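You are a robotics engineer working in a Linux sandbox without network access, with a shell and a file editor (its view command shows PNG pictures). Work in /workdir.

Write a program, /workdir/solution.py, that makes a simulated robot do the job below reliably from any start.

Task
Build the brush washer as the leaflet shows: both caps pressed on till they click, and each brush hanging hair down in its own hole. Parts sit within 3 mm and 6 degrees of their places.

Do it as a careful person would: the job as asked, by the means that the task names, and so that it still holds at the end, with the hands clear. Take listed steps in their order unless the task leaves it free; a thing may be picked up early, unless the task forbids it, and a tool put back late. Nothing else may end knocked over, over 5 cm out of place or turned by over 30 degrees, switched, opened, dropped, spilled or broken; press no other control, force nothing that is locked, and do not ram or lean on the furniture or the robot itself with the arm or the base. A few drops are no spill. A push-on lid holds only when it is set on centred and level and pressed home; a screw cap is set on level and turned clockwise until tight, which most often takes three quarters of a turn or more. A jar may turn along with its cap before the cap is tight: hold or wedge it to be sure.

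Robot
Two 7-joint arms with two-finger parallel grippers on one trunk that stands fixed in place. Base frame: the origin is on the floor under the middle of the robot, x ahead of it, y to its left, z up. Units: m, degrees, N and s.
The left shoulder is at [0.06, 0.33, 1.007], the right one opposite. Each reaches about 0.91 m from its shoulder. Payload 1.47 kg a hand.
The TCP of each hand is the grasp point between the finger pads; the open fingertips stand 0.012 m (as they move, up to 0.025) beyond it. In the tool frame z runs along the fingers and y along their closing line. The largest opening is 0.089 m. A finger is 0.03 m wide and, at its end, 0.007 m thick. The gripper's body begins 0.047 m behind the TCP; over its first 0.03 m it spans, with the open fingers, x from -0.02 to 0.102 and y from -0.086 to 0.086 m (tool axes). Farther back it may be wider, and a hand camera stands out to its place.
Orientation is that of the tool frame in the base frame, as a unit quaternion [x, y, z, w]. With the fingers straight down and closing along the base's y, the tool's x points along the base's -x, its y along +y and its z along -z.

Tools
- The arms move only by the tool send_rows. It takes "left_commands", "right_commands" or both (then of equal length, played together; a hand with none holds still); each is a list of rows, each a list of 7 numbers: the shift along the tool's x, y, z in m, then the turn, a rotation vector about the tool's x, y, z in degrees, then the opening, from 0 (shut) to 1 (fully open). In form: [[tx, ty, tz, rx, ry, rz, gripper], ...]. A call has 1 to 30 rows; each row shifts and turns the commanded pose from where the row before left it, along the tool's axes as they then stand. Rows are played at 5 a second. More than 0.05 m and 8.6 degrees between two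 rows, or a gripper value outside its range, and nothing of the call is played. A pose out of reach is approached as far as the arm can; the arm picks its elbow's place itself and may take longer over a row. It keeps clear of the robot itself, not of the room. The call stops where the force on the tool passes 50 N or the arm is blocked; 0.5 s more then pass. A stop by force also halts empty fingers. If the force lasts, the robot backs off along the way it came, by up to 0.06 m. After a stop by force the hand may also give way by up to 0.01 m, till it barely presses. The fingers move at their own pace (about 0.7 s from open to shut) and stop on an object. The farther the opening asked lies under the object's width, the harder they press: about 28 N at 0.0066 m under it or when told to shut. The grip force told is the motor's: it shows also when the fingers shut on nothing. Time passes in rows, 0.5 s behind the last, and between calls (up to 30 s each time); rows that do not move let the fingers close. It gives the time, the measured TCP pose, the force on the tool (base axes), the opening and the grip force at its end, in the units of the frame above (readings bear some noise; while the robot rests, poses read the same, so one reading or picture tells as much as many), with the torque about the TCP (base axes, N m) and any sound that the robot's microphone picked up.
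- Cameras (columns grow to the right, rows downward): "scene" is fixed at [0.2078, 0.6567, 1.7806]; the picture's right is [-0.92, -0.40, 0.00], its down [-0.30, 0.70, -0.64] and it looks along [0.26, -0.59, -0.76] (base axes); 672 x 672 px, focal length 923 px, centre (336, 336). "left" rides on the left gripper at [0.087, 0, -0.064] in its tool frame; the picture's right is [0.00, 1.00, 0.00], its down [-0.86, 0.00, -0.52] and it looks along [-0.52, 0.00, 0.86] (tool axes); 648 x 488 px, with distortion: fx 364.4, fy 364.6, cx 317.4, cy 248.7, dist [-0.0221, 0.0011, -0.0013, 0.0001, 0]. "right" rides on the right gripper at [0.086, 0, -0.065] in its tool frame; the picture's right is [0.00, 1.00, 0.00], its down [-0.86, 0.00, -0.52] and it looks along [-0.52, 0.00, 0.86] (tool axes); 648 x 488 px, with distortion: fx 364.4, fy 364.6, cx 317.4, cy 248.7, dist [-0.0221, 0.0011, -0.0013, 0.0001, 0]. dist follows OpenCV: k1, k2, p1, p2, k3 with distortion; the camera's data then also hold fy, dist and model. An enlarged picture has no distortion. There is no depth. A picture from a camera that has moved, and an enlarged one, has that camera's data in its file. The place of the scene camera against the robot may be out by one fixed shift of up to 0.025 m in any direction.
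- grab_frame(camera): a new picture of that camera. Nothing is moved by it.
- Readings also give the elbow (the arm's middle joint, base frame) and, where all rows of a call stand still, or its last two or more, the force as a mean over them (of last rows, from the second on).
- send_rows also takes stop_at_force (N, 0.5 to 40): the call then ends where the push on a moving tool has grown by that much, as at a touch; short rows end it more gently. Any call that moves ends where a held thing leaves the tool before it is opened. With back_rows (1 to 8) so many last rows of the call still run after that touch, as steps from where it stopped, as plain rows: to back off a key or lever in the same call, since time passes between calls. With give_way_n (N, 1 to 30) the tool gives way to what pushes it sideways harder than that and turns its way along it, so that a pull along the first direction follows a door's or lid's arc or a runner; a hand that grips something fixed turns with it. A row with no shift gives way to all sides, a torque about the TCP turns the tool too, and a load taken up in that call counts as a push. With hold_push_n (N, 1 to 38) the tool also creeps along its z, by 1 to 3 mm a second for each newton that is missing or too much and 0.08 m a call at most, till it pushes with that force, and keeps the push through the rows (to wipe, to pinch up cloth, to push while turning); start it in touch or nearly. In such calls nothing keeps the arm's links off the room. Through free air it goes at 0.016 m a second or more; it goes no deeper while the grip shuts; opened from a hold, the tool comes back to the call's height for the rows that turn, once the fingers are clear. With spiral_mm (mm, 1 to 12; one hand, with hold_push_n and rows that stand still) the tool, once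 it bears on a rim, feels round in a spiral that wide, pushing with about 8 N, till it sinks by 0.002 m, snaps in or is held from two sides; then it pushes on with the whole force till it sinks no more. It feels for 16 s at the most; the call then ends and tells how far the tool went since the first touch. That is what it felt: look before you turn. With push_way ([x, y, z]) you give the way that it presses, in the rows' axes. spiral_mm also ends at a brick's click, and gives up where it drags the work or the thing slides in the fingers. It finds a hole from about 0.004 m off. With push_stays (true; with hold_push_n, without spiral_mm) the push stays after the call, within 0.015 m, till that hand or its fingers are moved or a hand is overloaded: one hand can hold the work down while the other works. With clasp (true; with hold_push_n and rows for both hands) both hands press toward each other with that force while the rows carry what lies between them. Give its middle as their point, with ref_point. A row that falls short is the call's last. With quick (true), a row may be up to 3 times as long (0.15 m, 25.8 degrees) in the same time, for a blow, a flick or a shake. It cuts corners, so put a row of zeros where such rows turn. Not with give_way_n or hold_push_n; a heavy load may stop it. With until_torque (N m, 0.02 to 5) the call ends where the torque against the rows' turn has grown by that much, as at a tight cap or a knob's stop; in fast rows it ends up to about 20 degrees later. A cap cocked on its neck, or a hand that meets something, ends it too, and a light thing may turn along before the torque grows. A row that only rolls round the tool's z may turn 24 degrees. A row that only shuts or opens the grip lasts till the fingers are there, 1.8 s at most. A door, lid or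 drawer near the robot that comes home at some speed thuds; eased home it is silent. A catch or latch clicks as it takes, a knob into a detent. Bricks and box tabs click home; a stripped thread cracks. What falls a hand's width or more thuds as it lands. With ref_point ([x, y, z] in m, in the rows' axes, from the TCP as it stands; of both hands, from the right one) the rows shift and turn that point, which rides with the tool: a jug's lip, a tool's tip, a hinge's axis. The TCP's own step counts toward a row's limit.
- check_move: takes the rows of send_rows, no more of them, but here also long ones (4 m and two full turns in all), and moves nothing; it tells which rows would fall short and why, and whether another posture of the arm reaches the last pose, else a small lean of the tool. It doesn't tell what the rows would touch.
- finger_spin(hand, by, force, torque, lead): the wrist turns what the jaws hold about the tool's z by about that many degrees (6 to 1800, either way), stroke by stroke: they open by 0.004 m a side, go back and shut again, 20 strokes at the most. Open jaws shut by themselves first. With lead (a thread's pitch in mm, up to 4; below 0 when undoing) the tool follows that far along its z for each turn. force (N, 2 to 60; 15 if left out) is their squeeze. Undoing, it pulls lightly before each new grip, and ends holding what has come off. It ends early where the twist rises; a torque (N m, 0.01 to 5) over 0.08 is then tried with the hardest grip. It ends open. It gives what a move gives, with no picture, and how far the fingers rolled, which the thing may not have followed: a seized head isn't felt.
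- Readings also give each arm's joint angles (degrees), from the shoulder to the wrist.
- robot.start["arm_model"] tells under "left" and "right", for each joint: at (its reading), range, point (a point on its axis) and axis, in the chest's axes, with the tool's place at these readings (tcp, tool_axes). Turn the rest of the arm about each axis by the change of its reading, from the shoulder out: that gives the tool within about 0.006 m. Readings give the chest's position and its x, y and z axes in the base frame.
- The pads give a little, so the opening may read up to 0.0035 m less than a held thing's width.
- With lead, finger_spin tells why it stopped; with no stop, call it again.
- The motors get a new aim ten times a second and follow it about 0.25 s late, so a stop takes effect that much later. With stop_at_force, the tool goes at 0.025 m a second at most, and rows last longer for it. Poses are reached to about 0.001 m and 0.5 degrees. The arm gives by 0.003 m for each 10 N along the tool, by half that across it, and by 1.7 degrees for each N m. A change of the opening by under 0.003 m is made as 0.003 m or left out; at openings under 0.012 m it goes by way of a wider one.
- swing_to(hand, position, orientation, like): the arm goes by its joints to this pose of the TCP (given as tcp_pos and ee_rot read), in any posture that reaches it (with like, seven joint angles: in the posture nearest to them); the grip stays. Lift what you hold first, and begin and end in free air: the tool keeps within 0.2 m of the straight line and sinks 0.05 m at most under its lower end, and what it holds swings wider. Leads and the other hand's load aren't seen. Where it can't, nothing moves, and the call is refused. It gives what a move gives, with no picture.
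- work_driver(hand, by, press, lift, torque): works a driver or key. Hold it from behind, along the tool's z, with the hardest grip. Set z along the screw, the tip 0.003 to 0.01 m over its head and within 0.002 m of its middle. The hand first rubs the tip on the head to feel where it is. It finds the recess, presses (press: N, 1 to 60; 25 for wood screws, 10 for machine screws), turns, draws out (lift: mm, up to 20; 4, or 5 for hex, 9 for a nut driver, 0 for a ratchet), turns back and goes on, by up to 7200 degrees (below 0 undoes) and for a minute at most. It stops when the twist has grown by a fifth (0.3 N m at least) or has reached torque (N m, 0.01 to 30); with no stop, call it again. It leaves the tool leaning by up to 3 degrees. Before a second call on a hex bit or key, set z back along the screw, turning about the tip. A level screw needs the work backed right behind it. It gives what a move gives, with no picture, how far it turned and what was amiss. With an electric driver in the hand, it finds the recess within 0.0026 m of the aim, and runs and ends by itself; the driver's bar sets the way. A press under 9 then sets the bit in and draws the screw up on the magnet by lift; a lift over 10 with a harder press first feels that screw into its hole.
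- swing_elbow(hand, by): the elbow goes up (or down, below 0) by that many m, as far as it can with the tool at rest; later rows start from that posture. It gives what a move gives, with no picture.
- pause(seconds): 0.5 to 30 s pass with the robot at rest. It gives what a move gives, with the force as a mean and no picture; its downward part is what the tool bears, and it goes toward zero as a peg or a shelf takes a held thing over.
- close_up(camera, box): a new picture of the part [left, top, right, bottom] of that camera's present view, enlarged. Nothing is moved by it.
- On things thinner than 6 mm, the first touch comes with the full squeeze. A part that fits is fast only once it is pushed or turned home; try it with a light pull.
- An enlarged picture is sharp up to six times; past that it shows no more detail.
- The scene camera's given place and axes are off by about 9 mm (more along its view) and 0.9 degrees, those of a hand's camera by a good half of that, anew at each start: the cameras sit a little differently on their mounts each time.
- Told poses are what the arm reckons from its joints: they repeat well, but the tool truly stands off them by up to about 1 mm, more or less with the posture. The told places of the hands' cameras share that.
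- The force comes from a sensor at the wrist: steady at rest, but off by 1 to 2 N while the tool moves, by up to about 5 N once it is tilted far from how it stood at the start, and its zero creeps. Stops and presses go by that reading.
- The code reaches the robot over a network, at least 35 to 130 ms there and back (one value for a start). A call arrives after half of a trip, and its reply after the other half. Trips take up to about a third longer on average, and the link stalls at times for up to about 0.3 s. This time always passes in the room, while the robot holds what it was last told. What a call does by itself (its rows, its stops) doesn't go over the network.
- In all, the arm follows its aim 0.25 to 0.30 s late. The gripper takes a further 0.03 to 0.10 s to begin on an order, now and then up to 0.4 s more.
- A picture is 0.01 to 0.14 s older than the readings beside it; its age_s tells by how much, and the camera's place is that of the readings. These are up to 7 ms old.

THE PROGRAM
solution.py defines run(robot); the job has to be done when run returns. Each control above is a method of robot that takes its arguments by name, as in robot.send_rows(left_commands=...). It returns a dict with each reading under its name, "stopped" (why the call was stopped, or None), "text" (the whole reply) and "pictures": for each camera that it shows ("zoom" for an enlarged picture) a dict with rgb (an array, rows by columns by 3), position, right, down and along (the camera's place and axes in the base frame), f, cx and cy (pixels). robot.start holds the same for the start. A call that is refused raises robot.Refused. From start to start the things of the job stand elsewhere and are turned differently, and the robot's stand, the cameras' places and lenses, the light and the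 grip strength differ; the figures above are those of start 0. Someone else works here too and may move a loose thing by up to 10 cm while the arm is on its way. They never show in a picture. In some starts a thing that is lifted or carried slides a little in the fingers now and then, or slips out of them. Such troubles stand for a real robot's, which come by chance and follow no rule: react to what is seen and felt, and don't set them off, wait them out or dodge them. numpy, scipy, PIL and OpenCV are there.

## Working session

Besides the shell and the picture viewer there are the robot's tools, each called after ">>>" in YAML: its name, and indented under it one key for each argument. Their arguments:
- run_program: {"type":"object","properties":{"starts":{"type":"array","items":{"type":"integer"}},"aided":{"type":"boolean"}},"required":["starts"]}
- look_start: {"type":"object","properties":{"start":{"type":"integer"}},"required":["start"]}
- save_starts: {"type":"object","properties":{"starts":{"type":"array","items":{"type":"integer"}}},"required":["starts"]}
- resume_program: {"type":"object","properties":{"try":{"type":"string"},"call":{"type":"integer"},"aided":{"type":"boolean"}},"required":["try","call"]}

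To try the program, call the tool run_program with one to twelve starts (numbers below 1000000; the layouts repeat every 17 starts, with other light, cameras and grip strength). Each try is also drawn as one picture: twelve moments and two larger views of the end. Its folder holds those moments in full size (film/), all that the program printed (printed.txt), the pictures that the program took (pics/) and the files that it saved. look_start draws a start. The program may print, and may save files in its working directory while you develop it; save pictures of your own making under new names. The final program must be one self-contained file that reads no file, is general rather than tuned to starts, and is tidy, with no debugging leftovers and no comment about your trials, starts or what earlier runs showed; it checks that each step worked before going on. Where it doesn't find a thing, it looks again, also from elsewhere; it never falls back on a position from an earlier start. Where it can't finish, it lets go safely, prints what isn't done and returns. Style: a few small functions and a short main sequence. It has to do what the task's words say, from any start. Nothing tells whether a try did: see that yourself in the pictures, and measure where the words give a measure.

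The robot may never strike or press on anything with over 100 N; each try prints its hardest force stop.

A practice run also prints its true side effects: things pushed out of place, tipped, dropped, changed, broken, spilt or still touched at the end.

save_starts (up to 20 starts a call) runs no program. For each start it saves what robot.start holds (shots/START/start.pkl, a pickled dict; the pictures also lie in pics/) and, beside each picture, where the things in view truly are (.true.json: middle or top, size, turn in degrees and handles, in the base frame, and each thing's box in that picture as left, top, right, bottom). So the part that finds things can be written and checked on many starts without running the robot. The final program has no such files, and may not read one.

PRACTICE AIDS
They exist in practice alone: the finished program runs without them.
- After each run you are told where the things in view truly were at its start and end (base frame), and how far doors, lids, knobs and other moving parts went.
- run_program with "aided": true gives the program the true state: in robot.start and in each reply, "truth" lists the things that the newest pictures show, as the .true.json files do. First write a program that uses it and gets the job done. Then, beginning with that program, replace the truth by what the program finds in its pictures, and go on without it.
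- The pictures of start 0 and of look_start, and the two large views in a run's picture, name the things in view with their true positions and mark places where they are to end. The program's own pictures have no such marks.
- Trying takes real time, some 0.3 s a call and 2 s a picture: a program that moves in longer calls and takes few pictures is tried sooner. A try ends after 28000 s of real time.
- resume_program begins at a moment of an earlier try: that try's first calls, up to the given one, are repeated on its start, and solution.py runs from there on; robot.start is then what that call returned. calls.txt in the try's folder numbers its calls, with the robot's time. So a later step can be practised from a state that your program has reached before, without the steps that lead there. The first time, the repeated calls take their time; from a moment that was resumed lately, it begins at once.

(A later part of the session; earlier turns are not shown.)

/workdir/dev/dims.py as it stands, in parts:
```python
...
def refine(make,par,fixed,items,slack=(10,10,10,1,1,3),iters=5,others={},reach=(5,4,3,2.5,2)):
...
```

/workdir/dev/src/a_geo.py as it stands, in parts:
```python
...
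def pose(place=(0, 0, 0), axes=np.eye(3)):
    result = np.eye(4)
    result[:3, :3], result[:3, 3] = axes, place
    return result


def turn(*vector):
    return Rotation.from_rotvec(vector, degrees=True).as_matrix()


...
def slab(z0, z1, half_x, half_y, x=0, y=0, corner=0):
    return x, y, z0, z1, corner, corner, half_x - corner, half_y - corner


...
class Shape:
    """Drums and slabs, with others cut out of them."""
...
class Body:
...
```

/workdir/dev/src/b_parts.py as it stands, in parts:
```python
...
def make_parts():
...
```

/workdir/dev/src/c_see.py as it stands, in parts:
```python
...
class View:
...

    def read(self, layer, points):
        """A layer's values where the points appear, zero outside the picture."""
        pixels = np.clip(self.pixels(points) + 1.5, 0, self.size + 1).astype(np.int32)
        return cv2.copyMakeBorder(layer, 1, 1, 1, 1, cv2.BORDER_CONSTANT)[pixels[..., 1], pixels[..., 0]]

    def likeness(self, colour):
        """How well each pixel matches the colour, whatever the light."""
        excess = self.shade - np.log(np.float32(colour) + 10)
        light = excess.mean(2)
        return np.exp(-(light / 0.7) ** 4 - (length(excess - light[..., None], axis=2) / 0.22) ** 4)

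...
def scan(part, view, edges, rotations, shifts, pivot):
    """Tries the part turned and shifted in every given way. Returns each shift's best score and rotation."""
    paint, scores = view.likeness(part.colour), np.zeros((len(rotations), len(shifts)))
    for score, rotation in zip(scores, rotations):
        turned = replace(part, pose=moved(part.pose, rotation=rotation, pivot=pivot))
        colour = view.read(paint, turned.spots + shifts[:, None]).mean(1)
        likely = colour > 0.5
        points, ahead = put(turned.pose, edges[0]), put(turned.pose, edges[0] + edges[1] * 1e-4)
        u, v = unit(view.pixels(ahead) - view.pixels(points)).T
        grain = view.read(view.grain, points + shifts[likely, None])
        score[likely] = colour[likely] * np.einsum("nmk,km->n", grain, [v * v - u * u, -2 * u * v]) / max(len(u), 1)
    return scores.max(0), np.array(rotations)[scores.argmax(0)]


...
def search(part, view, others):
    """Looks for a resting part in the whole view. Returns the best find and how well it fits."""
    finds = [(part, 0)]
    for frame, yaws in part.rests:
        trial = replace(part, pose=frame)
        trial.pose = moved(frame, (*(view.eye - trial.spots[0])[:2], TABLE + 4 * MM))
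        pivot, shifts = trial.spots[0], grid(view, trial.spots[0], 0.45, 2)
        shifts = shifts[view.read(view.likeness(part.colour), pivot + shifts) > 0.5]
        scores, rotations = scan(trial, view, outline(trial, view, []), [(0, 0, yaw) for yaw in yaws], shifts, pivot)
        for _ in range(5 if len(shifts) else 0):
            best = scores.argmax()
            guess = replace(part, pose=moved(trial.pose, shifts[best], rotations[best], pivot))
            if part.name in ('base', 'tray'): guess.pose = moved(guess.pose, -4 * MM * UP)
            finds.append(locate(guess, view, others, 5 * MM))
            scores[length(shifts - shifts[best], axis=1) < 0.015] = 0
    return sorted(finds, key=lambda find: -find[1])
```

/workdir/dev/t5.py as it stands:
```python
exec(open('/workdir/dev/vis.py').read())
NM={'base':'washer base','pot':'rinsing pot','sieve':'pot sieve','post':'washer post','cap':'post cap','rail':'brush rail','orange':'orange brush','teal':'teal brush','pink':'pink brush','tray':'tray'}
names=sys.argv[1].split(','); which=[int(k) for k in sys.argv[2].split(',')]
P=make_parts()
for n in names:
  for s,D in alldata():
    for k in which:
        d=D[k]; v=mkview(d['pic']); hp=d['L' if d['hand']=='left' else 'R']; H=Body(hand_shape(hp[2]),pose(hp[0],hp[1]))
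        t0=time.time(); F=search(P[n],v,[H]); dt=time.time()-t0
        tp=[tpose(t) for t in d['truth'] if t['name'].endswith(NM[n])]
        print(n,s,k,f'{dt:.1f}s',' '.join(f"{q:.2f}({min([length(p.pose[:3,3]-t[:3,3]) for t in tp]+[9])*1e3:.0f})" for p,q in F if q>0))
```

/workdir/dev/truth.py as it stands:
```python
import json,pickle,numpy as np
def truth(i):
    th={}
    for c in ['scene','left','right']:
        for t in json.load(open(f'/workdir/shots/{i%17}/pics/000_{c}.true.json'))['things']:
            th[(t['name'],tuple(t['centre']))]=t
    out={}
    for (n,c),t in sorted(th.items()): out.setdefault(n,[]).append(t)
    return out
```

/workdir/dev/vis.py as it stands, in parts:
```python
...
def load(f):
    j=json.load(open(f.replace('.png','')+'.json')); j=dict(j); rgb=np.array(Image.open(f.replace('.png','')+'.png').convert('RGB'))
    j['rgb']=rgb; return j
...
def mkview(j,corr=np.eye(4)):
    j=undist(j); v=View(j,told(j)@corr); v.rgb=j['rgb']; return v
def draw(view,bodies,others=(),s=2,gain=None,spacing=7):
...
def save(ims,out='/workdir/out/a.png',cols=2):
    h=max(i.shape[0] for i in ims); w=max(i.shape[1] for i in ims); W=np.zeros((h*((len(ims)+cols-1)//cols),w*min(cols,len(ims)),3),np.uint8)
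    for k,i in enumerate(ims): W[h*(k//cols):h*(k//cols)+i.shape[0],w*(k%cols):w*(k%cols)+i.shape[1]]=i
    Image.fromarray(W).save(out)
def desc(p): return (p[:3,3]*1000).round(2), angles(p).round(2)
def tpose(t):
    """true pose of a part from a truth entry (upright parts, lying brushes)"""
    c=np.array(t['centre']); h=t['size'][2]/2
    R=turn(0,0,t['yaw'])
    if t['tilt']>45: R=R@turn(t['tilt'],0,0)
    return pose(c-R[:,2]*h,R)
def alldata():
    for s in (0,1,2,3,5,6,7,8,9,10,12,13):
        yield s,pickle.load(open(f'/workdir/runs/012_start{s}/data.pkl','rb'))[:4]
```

```bash
cd /workdir; python3 - <<'E'
s=open('/workdir/dev/src/c_see.py').read()
a=s.index('    def read(self'); b=s.index('    def likeness')
s=s[:a]+'''    def read(self, layer, points, shifts=np.zeros((1, 3))):
        """A layer's values at the points (columns) under each shift (rows); zero outside the picture."""
        if not len(shifts) or not len(points):
            return np.zeros((len(shifts), len(points), *layer.shape[2:]))
        if len(shifts) > 30000:
            return np.vstack([self.read(layer, points, half) for half in np.array_split(shifts, 2)])
        x, y, z = (np.float32((points - self.eye) @ axis) + np.float32(shifts @ axis)[:, None]
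                   for axis in self.camera[:3, :3].T)
        scale = float(self.focal) / np.maximum(z, 0.01)
        return cv2.remap(layer, x * scale + float(self.centre[0]), y * scale + float(self.centre[1]), cv2.INTER_LINEAR)

'''+s[b:]
s=s.replace("view.read(paint, turned.spots + shifts[:, None])","view.read(paint, turned.spots, shifts)").replace("view.read(view.grain, points + shifts[likely, None])","view.read(view.grain, points, shifts[likely])")
s=s.replace("view.read(view.likeness(part.colour), pivot + shifts) > 0.5","view.read(view.likeness(part.colour), pivot[None], shifts)[:, 0] > 0.5")
s=s.replace("likely = colour > 0.5","likely = colour > 0.6")
s=s.replace('''    for score, rotation in zip(scores, rotations):''','''    edges = [values[::len(values) // 120 + 1] for values in edges]
    for score, rotation in zip(scores, rotations):''')
s=s.replace('''np.einsum("nmk,km->n", grain, [v * v - u * u, -2 * u * v]) / max(len(u), 1)''','''np.tensordot(grain, np.float32([v * v - u * u, -2 * u * v]).T) / max(len(u), 1)''')
s=s.replace("light / 0.7","light / 0.6")
open('/workdir/dev/src/c_see.py','w').write(s)
E
timeout 550 python3 dev/t5.py base,tray 0 & timeout 550 python3 dev/t5.py rail,tray 3 > out/l2.txt; wait; cat out/l2.txt
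cat > dev/t6.py <<'E'
exec(open('/workdir/dev/vis.py').read())
P=make_parts(); ims=[]
D=pickle.load(open('runs/012_start5/data.pkl','rb'))
for k in (1,3):
    d=D[k]; v=mkview(d['pic']); F=search(P['tray'],v,[]); print(desc(F[0][0].pose)); ims.append(draw(v,[F[0][0]],s=3)[300:1100,400:1500])
save(ims,cols=1)
E
python3 dev/t6.py
```

```text
base 0 0 1.2s 0.69(13) 0.48(13) 0.42(23) 0.33(51) 0.32(41)
base 1 0 1.4s 0.64(10) 0.40(12) 0.31(42) 0.22(18) 0.21(264)
base 2 0 1.3s 0.69(4) 0.47(7) 0.44(20) 0.28(55) 0.22(58)
base 3 0 1.0s 0.65(4) 0.40(14) 0.35(9) 0.29(10) 0.24(52)
base 5 0 1.0s 0.68(3) 0.36(14) 0.33(49) 0.29(67) 0.29(11)
base 6 0 0.8s 0.57(8) 0.55(11) 0.38(18) 0.28(61) 0.24(77)
base 7 0 1.9s 0.61(5) 0.37(10) 0.35(14) 0.25(57) 0.16(221)
base 8 0 1.6s 0.63(10) 0.52(7) 0.34(24) 0.27(59) 0.19(74)
base 9 0 1.1s 0.52(13) 0.35(13) 0.22(42) 0.21(114) 0.21(55)
base 10 0 1.2s 0.53(12) 0.50(6) 0.43(7) 0.35(52) 0.27(58)
base 12 0 0.9s 0.65(1) 0.40(4) 0.32(47) 0.29(56) 0.25(20)
base 13 0 1.4s 0.63(10) 0.40(20) 0.39(5) 0.33(55) 0.26(63)
tray 0 0 1.3s 0.64(12) 0.46(12) 0.42(20) 0.29(32) 0.24(26)
tray 1 0 1.7s 0.57(8) 0.35(10) 0.31(50) 0.30(16) 0.29(18)
tray 2 0 1.6s 0.66(6) 0.42(14) 0.41(8) 0.36(3) 0.30(22)
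tray 3 0 1.2s 0.61(3) 0.47(14) 0.42(10) 0.30(35) 0.25(50)
tray 5 0 1.5s 0.55(4) 0.39(7) 0.37(13) 0.34(32) 0.32(10)
tray 6 0 1.0s 0.57(3) 0.55(7) 0.39(11) 0.35(25) 0.28(39)
tray 7 0 1.5s 0.51(5) 0.49(16) 0.42(8) 0.38(8) 0.37(34)
tray 8 0 0.9s 0.67(8) 0.42(16) 0.41(8) 0.37(20) 0.32(6)
tray 9 0 1.3s 0.66(9000) 0.47(9000) 0.35(9000) 0.32(9000) 0.28(9000)
tray 10 0 1.2s 0.70(3) 0.48(10) 0.40(14) 0.39(8) 0.33(28)
tray 12 0 1.8s 0.65(2) 0.40(16) 0.40(9) 0.30(10) 0.29(32)
tray 13 0 1.6s 0.61(7) 0.44(17) 0.38(5) 0.33(21) 0.30(15)
rail 0 3 1.1s 0.65(5) 0.45(44) 0.35(152) 0.30(183) 0.30(170)
rail 1 3 1.6s 0.59(3) 0.26(160) 0.26(175) 0.25(169) 0.25(194)
rail 2 3 1.2s 0.72(6) 0.50(44) 0.45(53) 0.30(181) 0.28(161)
rail 3 3 1.1s 0.77(6) 0.46(52) 0.46(45) 0.30(7) 0.29(14)
rail 5 3 1.4s 0.71(4) 0.29(151) 0.28(175) 0.27(166) 0.26(156)
rail 6 3 1.9s 0.77(4) 0.45(47) 0.43(50) 0.21(239) 0.20(225)
rail 7 3 1.2s 0.78(4) 0.34(159) 0.34(149) 0.29(179) 0.26(167)
rail 8 3 1.7s 0.75(4) 0.32(160) 0.32(154) 0.29(181) 0.28(181)
rail 9 3 1.5s 0.65(2) 0.46(47) 0.31(139) 0.28(144) 0.25(161)
rail 10 3 1.5s 0.88(5) 0.60(45) 0.35(14) 0.28(182) 0.26(160)
rail 12 3 1.9s 0.85(6) 0.34(191) 0.34(205) 0.33(171) 0.31(178)
rail 13 3 1.2s 0.88(4) 0.34(166) 0.33(149) 0.32(176) 0.30(156)
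tray 0 3 1.1s 0.20(52) 0.14(230) 0.11(226) 0.10(266) 0.09(243)
tray 1 3 1.4s 0.25(9) 0.22(96) 0.19(98) 0.19(80) 0.18(67)
tray 2 3 1.0s 0.26(279) 0.26(317) 0.20(279) 0.18(298) 0.12(219)
tray 3 3 1.2s 0.18(300) 0.14(144) 0.13(258) 0.12(215) 0.12(171)
tray 5 3 1.0s 0.24(289) 0.21(236) 0.21(248) 0.15(45) 0.13(224)
tray 6 3 1.3s 0.22(93) 0.21(7) 0.19(52) 0.16(43) 0.13(110)
tray 7 3 1.0s 0.30(69) 0.23(88) 0.23(66) 0.22(13) 0.21(48)
tray 8 3 1.2s 0.27(45) 0.27(8) 0.21(311) 0.19(83) 0.12(263)
tray 9 3 1.4s 0.24(44) 0.24(6) 0.20(94) 0.18(91) 0.18(14)
tray 10 3 1.4s 0.34(13) 0.30(95) 0.19(87) 0.18(28) 0.16(50)
tray 12 3 1.7s 0.30(9) 0.28(26) 0.25(85) 0.21(45) 0.20(9)
tray 13 3 0.9s 0.16(231) 0.13(230) 0.12(167) 0.12(239) 0.11(168)
(array([631.4 , 136.6 , 757.03]), array([-0.16, -0.27, 92.42]))
(array([ 859.19, -225.61,  759.51]), array([-0.2 , -0.13, 87.44]))
```

View /workdir/out/a.png

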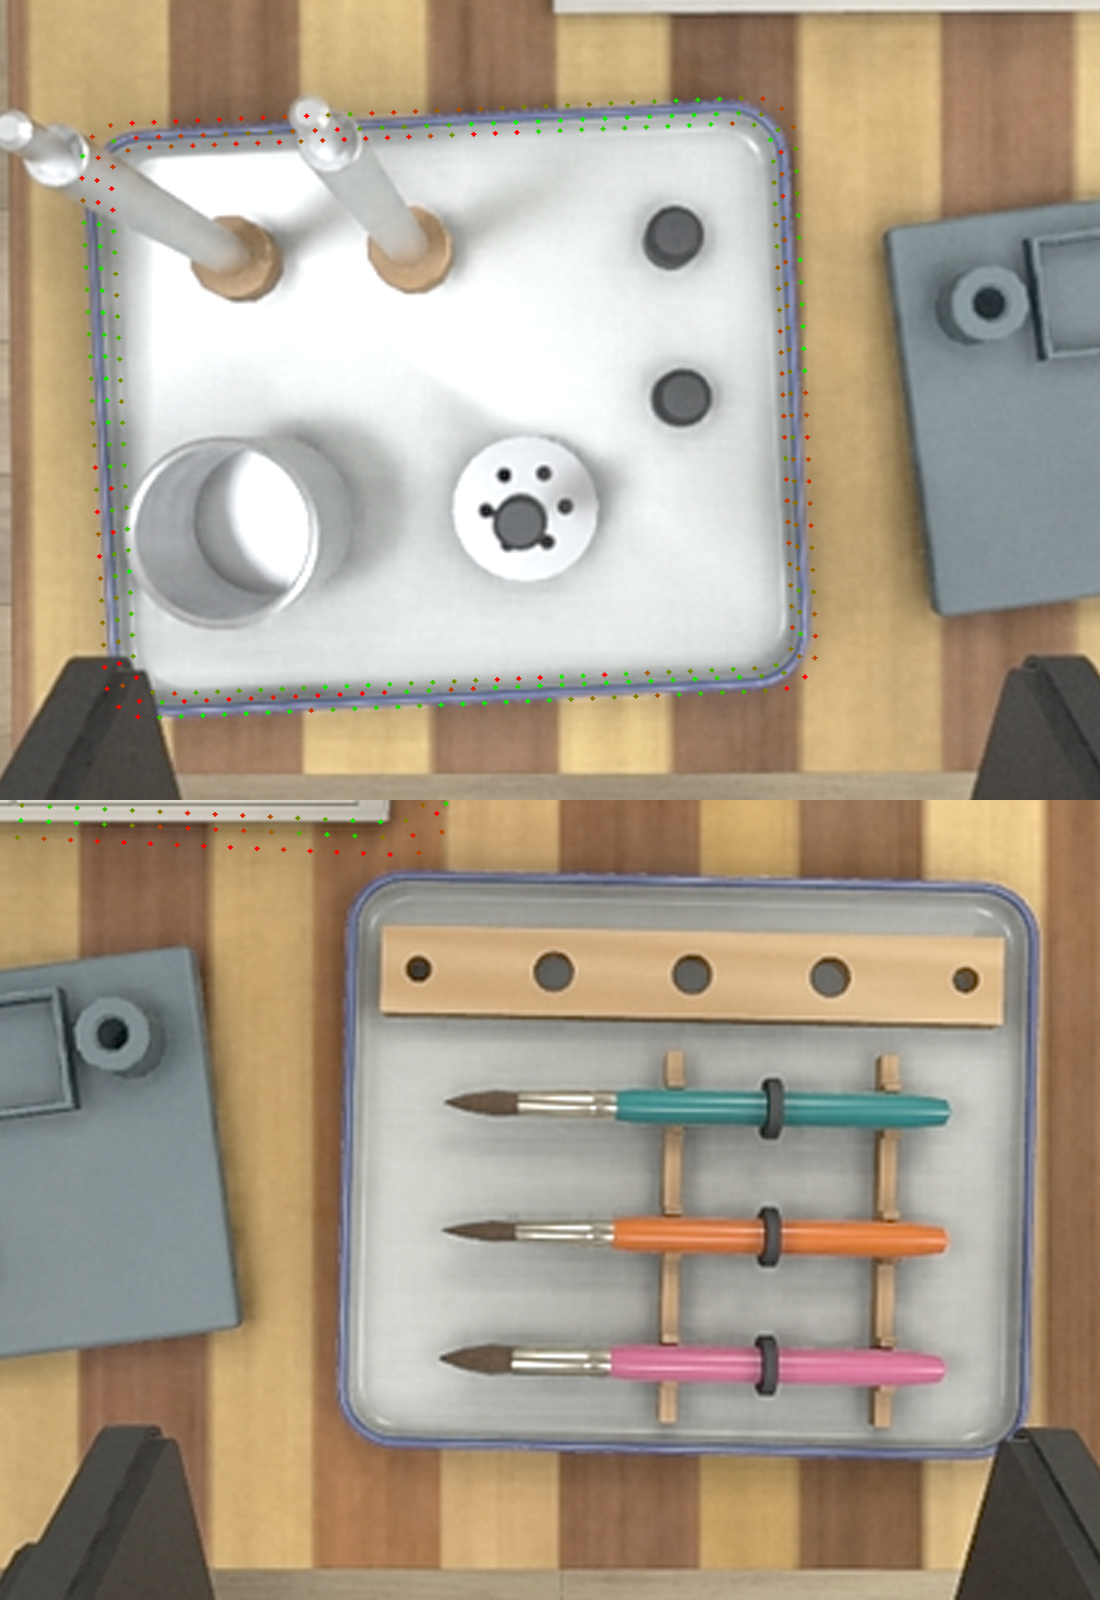

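```bash
cd /workdir; cat dev/dims.py | head -50; ls runs/010_start4; python3 - <<'E'
import pickle
D=pickle.load(open('/workdir/runs/010_start4/data.pkl','rb'))
for d in D: print({k:(v if k in('tag','hand') else '') for k,v in d.items()}, d['pic']['position'], round(d['pic']['f']))
E
```

```text
exec(open('/workdir/dev/vis.py').read())
from scipy.spatial import cKDTree
def at(V,u,v,z):
    d=V.camera[:3,:3]@np.r_[(np.array([u,v])-V.centre)/V.focal,1]; return V.eye+d*(z-V.eye[2])/d[2]
def refine(make,par,fixed,items,slack=(10,10,10,1,1,3),iters=5,others={},reach=(5,4,3,2.5,2)):
    names=[k for k in par if k not in fixed]
    for it in range(iters):
        S=make(**par); H=np.eye(len(names))/1.0**2; g=np.zeros(len(names)); qs=[]
        Sp=[make(**{**par,k:par[k]+.1}) for k in names]
        for k,(V,b) in enumerate(items):
            b.shape=S; o=others.get(k,[]); qs.append(fit(b,V,o,slack,reaches=(4,3,2,2)))
            P,T=outline(b,V,o,4); W=put(b.pose,P); n,gap,w=match(V,W,T@b.pose[:3,:3].T,reach[min(it,len(reach)-1)])
            eye=put(inverse(b.pose),V.eye); no=n@b.pose[:3,:3]; cols=[]
            def near(S2):
                P2,T2=S2.edges(eye,.00015); i=cKDTree(np.c_[P2,1e-3*T2*T2]).query(np.c_[P,1e-3*T*T])[1]; return ((P2[i]-P)*no).sum(1)
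            d0=near(S)
            for S2 in Sp: cols.append(np.clip((near(S2)-d0)/.1,-2e-3,2e-3))
            A=np.hstack([n,np.cross(W-b.pose[:3,3],n),np.array(cols).T]); ww=w/np.hypot(.5*V.depth(W)/V.focal,5e-5)**2*60/len(P)
            Hh=(A.T*ww)@A; gg=(A.T*ww)@gap; Hh[:6,:6]+=np.diag((np.r_[np.array(slack[:3])*MM,np.radians(slack[3:])]+1e-7)**-2)
            X=np.linalg.solve(Hh[:6,:6],Hh[:6,6:]); H+=Hh[6:,6:]-Hh[6:,:6]@X; g+=gg[6:]-X.T@gg[:6]
        d=np.linalg.solve(H,g); sd=np.sqrt(np.diag(np.linalg.inv(H)))
        for k,x in zip(names,d): par[k]+=x
    print({k:f'{par[k]:.2f}+-{s:.2f}' for k,s in zip(names,sd)},np.round(qs,2))
    return par
def start(shape,V,own,uv,z,axes=np.eye(3),slack=(10,10,10,1,1,3)):
    b=Body(shape,pose(at(V,*uv,z)-axes@np.array(own)*MM,axes)); pv=put(b.pose,np.array(own)*MM)
    fit(b,V,[],slack,pivot=pv,reaches=(30,24,20,16,12,10,8,6,4,3)); return b
calls.txt
data.pkl
film
film.png
log.txt
pics
printed.txt
solution.pyTraceback (most recent call last):
  File "<stdin>", line 3, in <module>
AttributeError: 'str' object has no attribute 'items'
```

```bash
cd /workdir; cat > dev/t6.py <<'E'
exec(open('/workdir/dev/dims.py').read())
def make(a,b,c,h,w): return Shape([slab(h-.6,h,a,b,corner=c)],[slab(h-.6,h,a-w,b-w,corner=c-w)])
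items=[]
for s,D in alldata():
    for d,nm in zip(D,('washer part tray','washer part tray','hanging part tray','hanging part tray')):
        v=mkview(d['pic']); tr=d['truth']
        b=Body(BASE,tpose([t for t in tr if t['name']=='washer base'][0])); p0=b.pose.copy()
        fit(b,v,[],(10,10,5,.5,.5,2),reaches=(12,10,8,6,4,3,2)); v.camera=p0@inverse(b.pose)@v.camera
        t=[t for t in tr if t['name']==nm]
        if t and d['tag']=='high':
            o=Body(make(120,100,16,11,3),tpose(t[0])); fit(o,v,[],(3,3,.01,.01,.01,1)); items.append((v,o))
par=refine(make,dict(a=120,b=100,c=16,h=11,w=3),[],items,slack=(3,3,.01,.01,.01,1),iters=8)
save([draw(v,[o],s=3)[200:900,600:1900] for v,o in items[8:10]],cols=1)
E
python3 dev/t6.py
```

```text
{'a': '121.55+-0.23', 'b': '102.02+-0.19', 'c': '21.85+-0.28', 'h': '11.12+-0.89', 'w': '5.12+-0.06'} [0.61 0.48 0.68 0.67 0.56 0.77 0.8  0.73 0.66 0.72 0.61 0.77 0.83 0.79 0.69 0.74]
```

```bash
cd /workdir; cat > dev/t7.py <<'E'
exec(open('/workdir/dev/vis.py').read()); exec(open('/workdir/dev/truth.py').read())
def ax(h,t): return turn(0,0,h)@turn(0,-t,0)@turn(180,0,0)
def ext(p,R,s):
    v=p-.247*R[:,2]-[.06,.33*s,1.007]; a=v@R[:,2]; return np.hypot(a,length(v-a*R[:,2])-.076)
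for i in range(17):
    T=truth(i); b=T['washer base'][0]; r=T['brush rail'][0]
    pr=tpose(r)[:3,3]+[0,0,.002]; pb=put(tpose(b),[0,.036,.153+.002+.03])
    out=[]
    for h,t in ((90,20),(90,35),(90,0),(-90,20),(-90,35)):
        e=[]
        for p,y in ((pr,r['yaw']),(pb,b['yaw'])):
            R=ax(y+90+h,t); e.append(ext(p-R@[-.013,0,.0246],R,-1))
        out.append(f'{e[0]:.3f}/{e[1]:.3f}')
    R=ax(b['yaw']+90-90,20)
    print(i,b['centre'][:2],b['yaw'],r['centre'][:2],r['yaw'],*out)
E
python3 dev/t7.py
```

```text
0 [0.623, -0.052] -91.0 [0.667, -0.322] -93.0 0.532/0.585 0.539/0.558 0.533/0.626 0.542/0.659 0.558/0.690
1 [0.524, -0.148] -86.0 [0.61, -0.423] -86.0 0.507/0.481 0.535/0.465 0.480/0.506 0.469/0.528 0.466/0.549
2 [0.676, -0.081] -86.0 [0.726, -0.36] -90.0 0.600/0.633 0.613/0.616 0.591/0.661 0.592/0.683 0.600/0.705
3 [0.674, -0.089] -94.0 [0.708, -0.377] -89.0 0.587/0.617 0.603/0.592 0.573/0.656 0.572/0.687 0.577/0.716
4 [0.695, -0.083] -92.0 [0.769, -0.399] -90.0 0.649/0.641 0.666/0.618 0.636/0.677 0.633/0.705 0.637/0.732
5 [0.64, -0.137] -83.0 [0.711, -0.422] -91.0 0.597/0.593 0.616/0.584 0.581/0.610 0.577/0.625 0.580/0.640
6 [0.7, -0.035] -94.0 [0.764, -0.344] -87.0 0.639/0.655 0.654/0.626 0.628/0.699 0.627/0.733 0.633/0.766
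7 [0.583, 0.056] -88.0 [0.662, -0.22] -91.0 0.526/0.595 0.525/0.560 0.540/0.646 0.558/0.686 0.582/0.724
8 [0.665, -0.148] -92.0 [0.715, -0.423] -91.0 0.601/0.601 0.620/0.584 0.585/0.630 0.581/0.653 0.584/0.676
9 [0.697, 0.005] -89.0 [0.761, -0.258] -85.0 0.632/0.672 0.642/0.646 0.630/0.713 0.635/0.745 0.646/0.776
10 [0.566, -0.031] -95.0 [0.676, -0.31] -90.0 0.543/0.535 0.553/0.500 0.542/0.587 0.549/0.628 0.563/0.667
11 [0.473, 0.02] -90.0 [0.569, -0.249] -87.0 0.438/0.485 0.445/0.445 0.442/0.543 0.455/0.589 0.476/0.631
12 [0.626, -0.142] -89.0 [0.714, -0.442] -95.0 0.600/0.571 0.616/0.554 0.587/0.597 0.586/0.618 0.592/0.640
13 [0.526, -0.035] -96.0 [0.607, -0.316] -86.0 0.481/0.497 0.497/0.459 0.472/0.553 0.474/0.597 0.484/0.637
14 [0.592, 0.006] -98.0 [0.666, -0.261] -88.0 0.533/0.566 0.540/0.526 0.536/0.625 0.546/0.671 0.563/0.714
15 [0.645, 0.007] -84.0 [0.72, -0.278] -90.0 0.585/0.634 0.591/0.611 0.588/0.671 0.598/0.700 0.614/0.728
16 [0.531, 0.008] -84.0 [0.624, -0.294] -89.0 0.492/0.536 0.502/0.507 0.491/0.581 0.499/0.616 0.515/0.649
```

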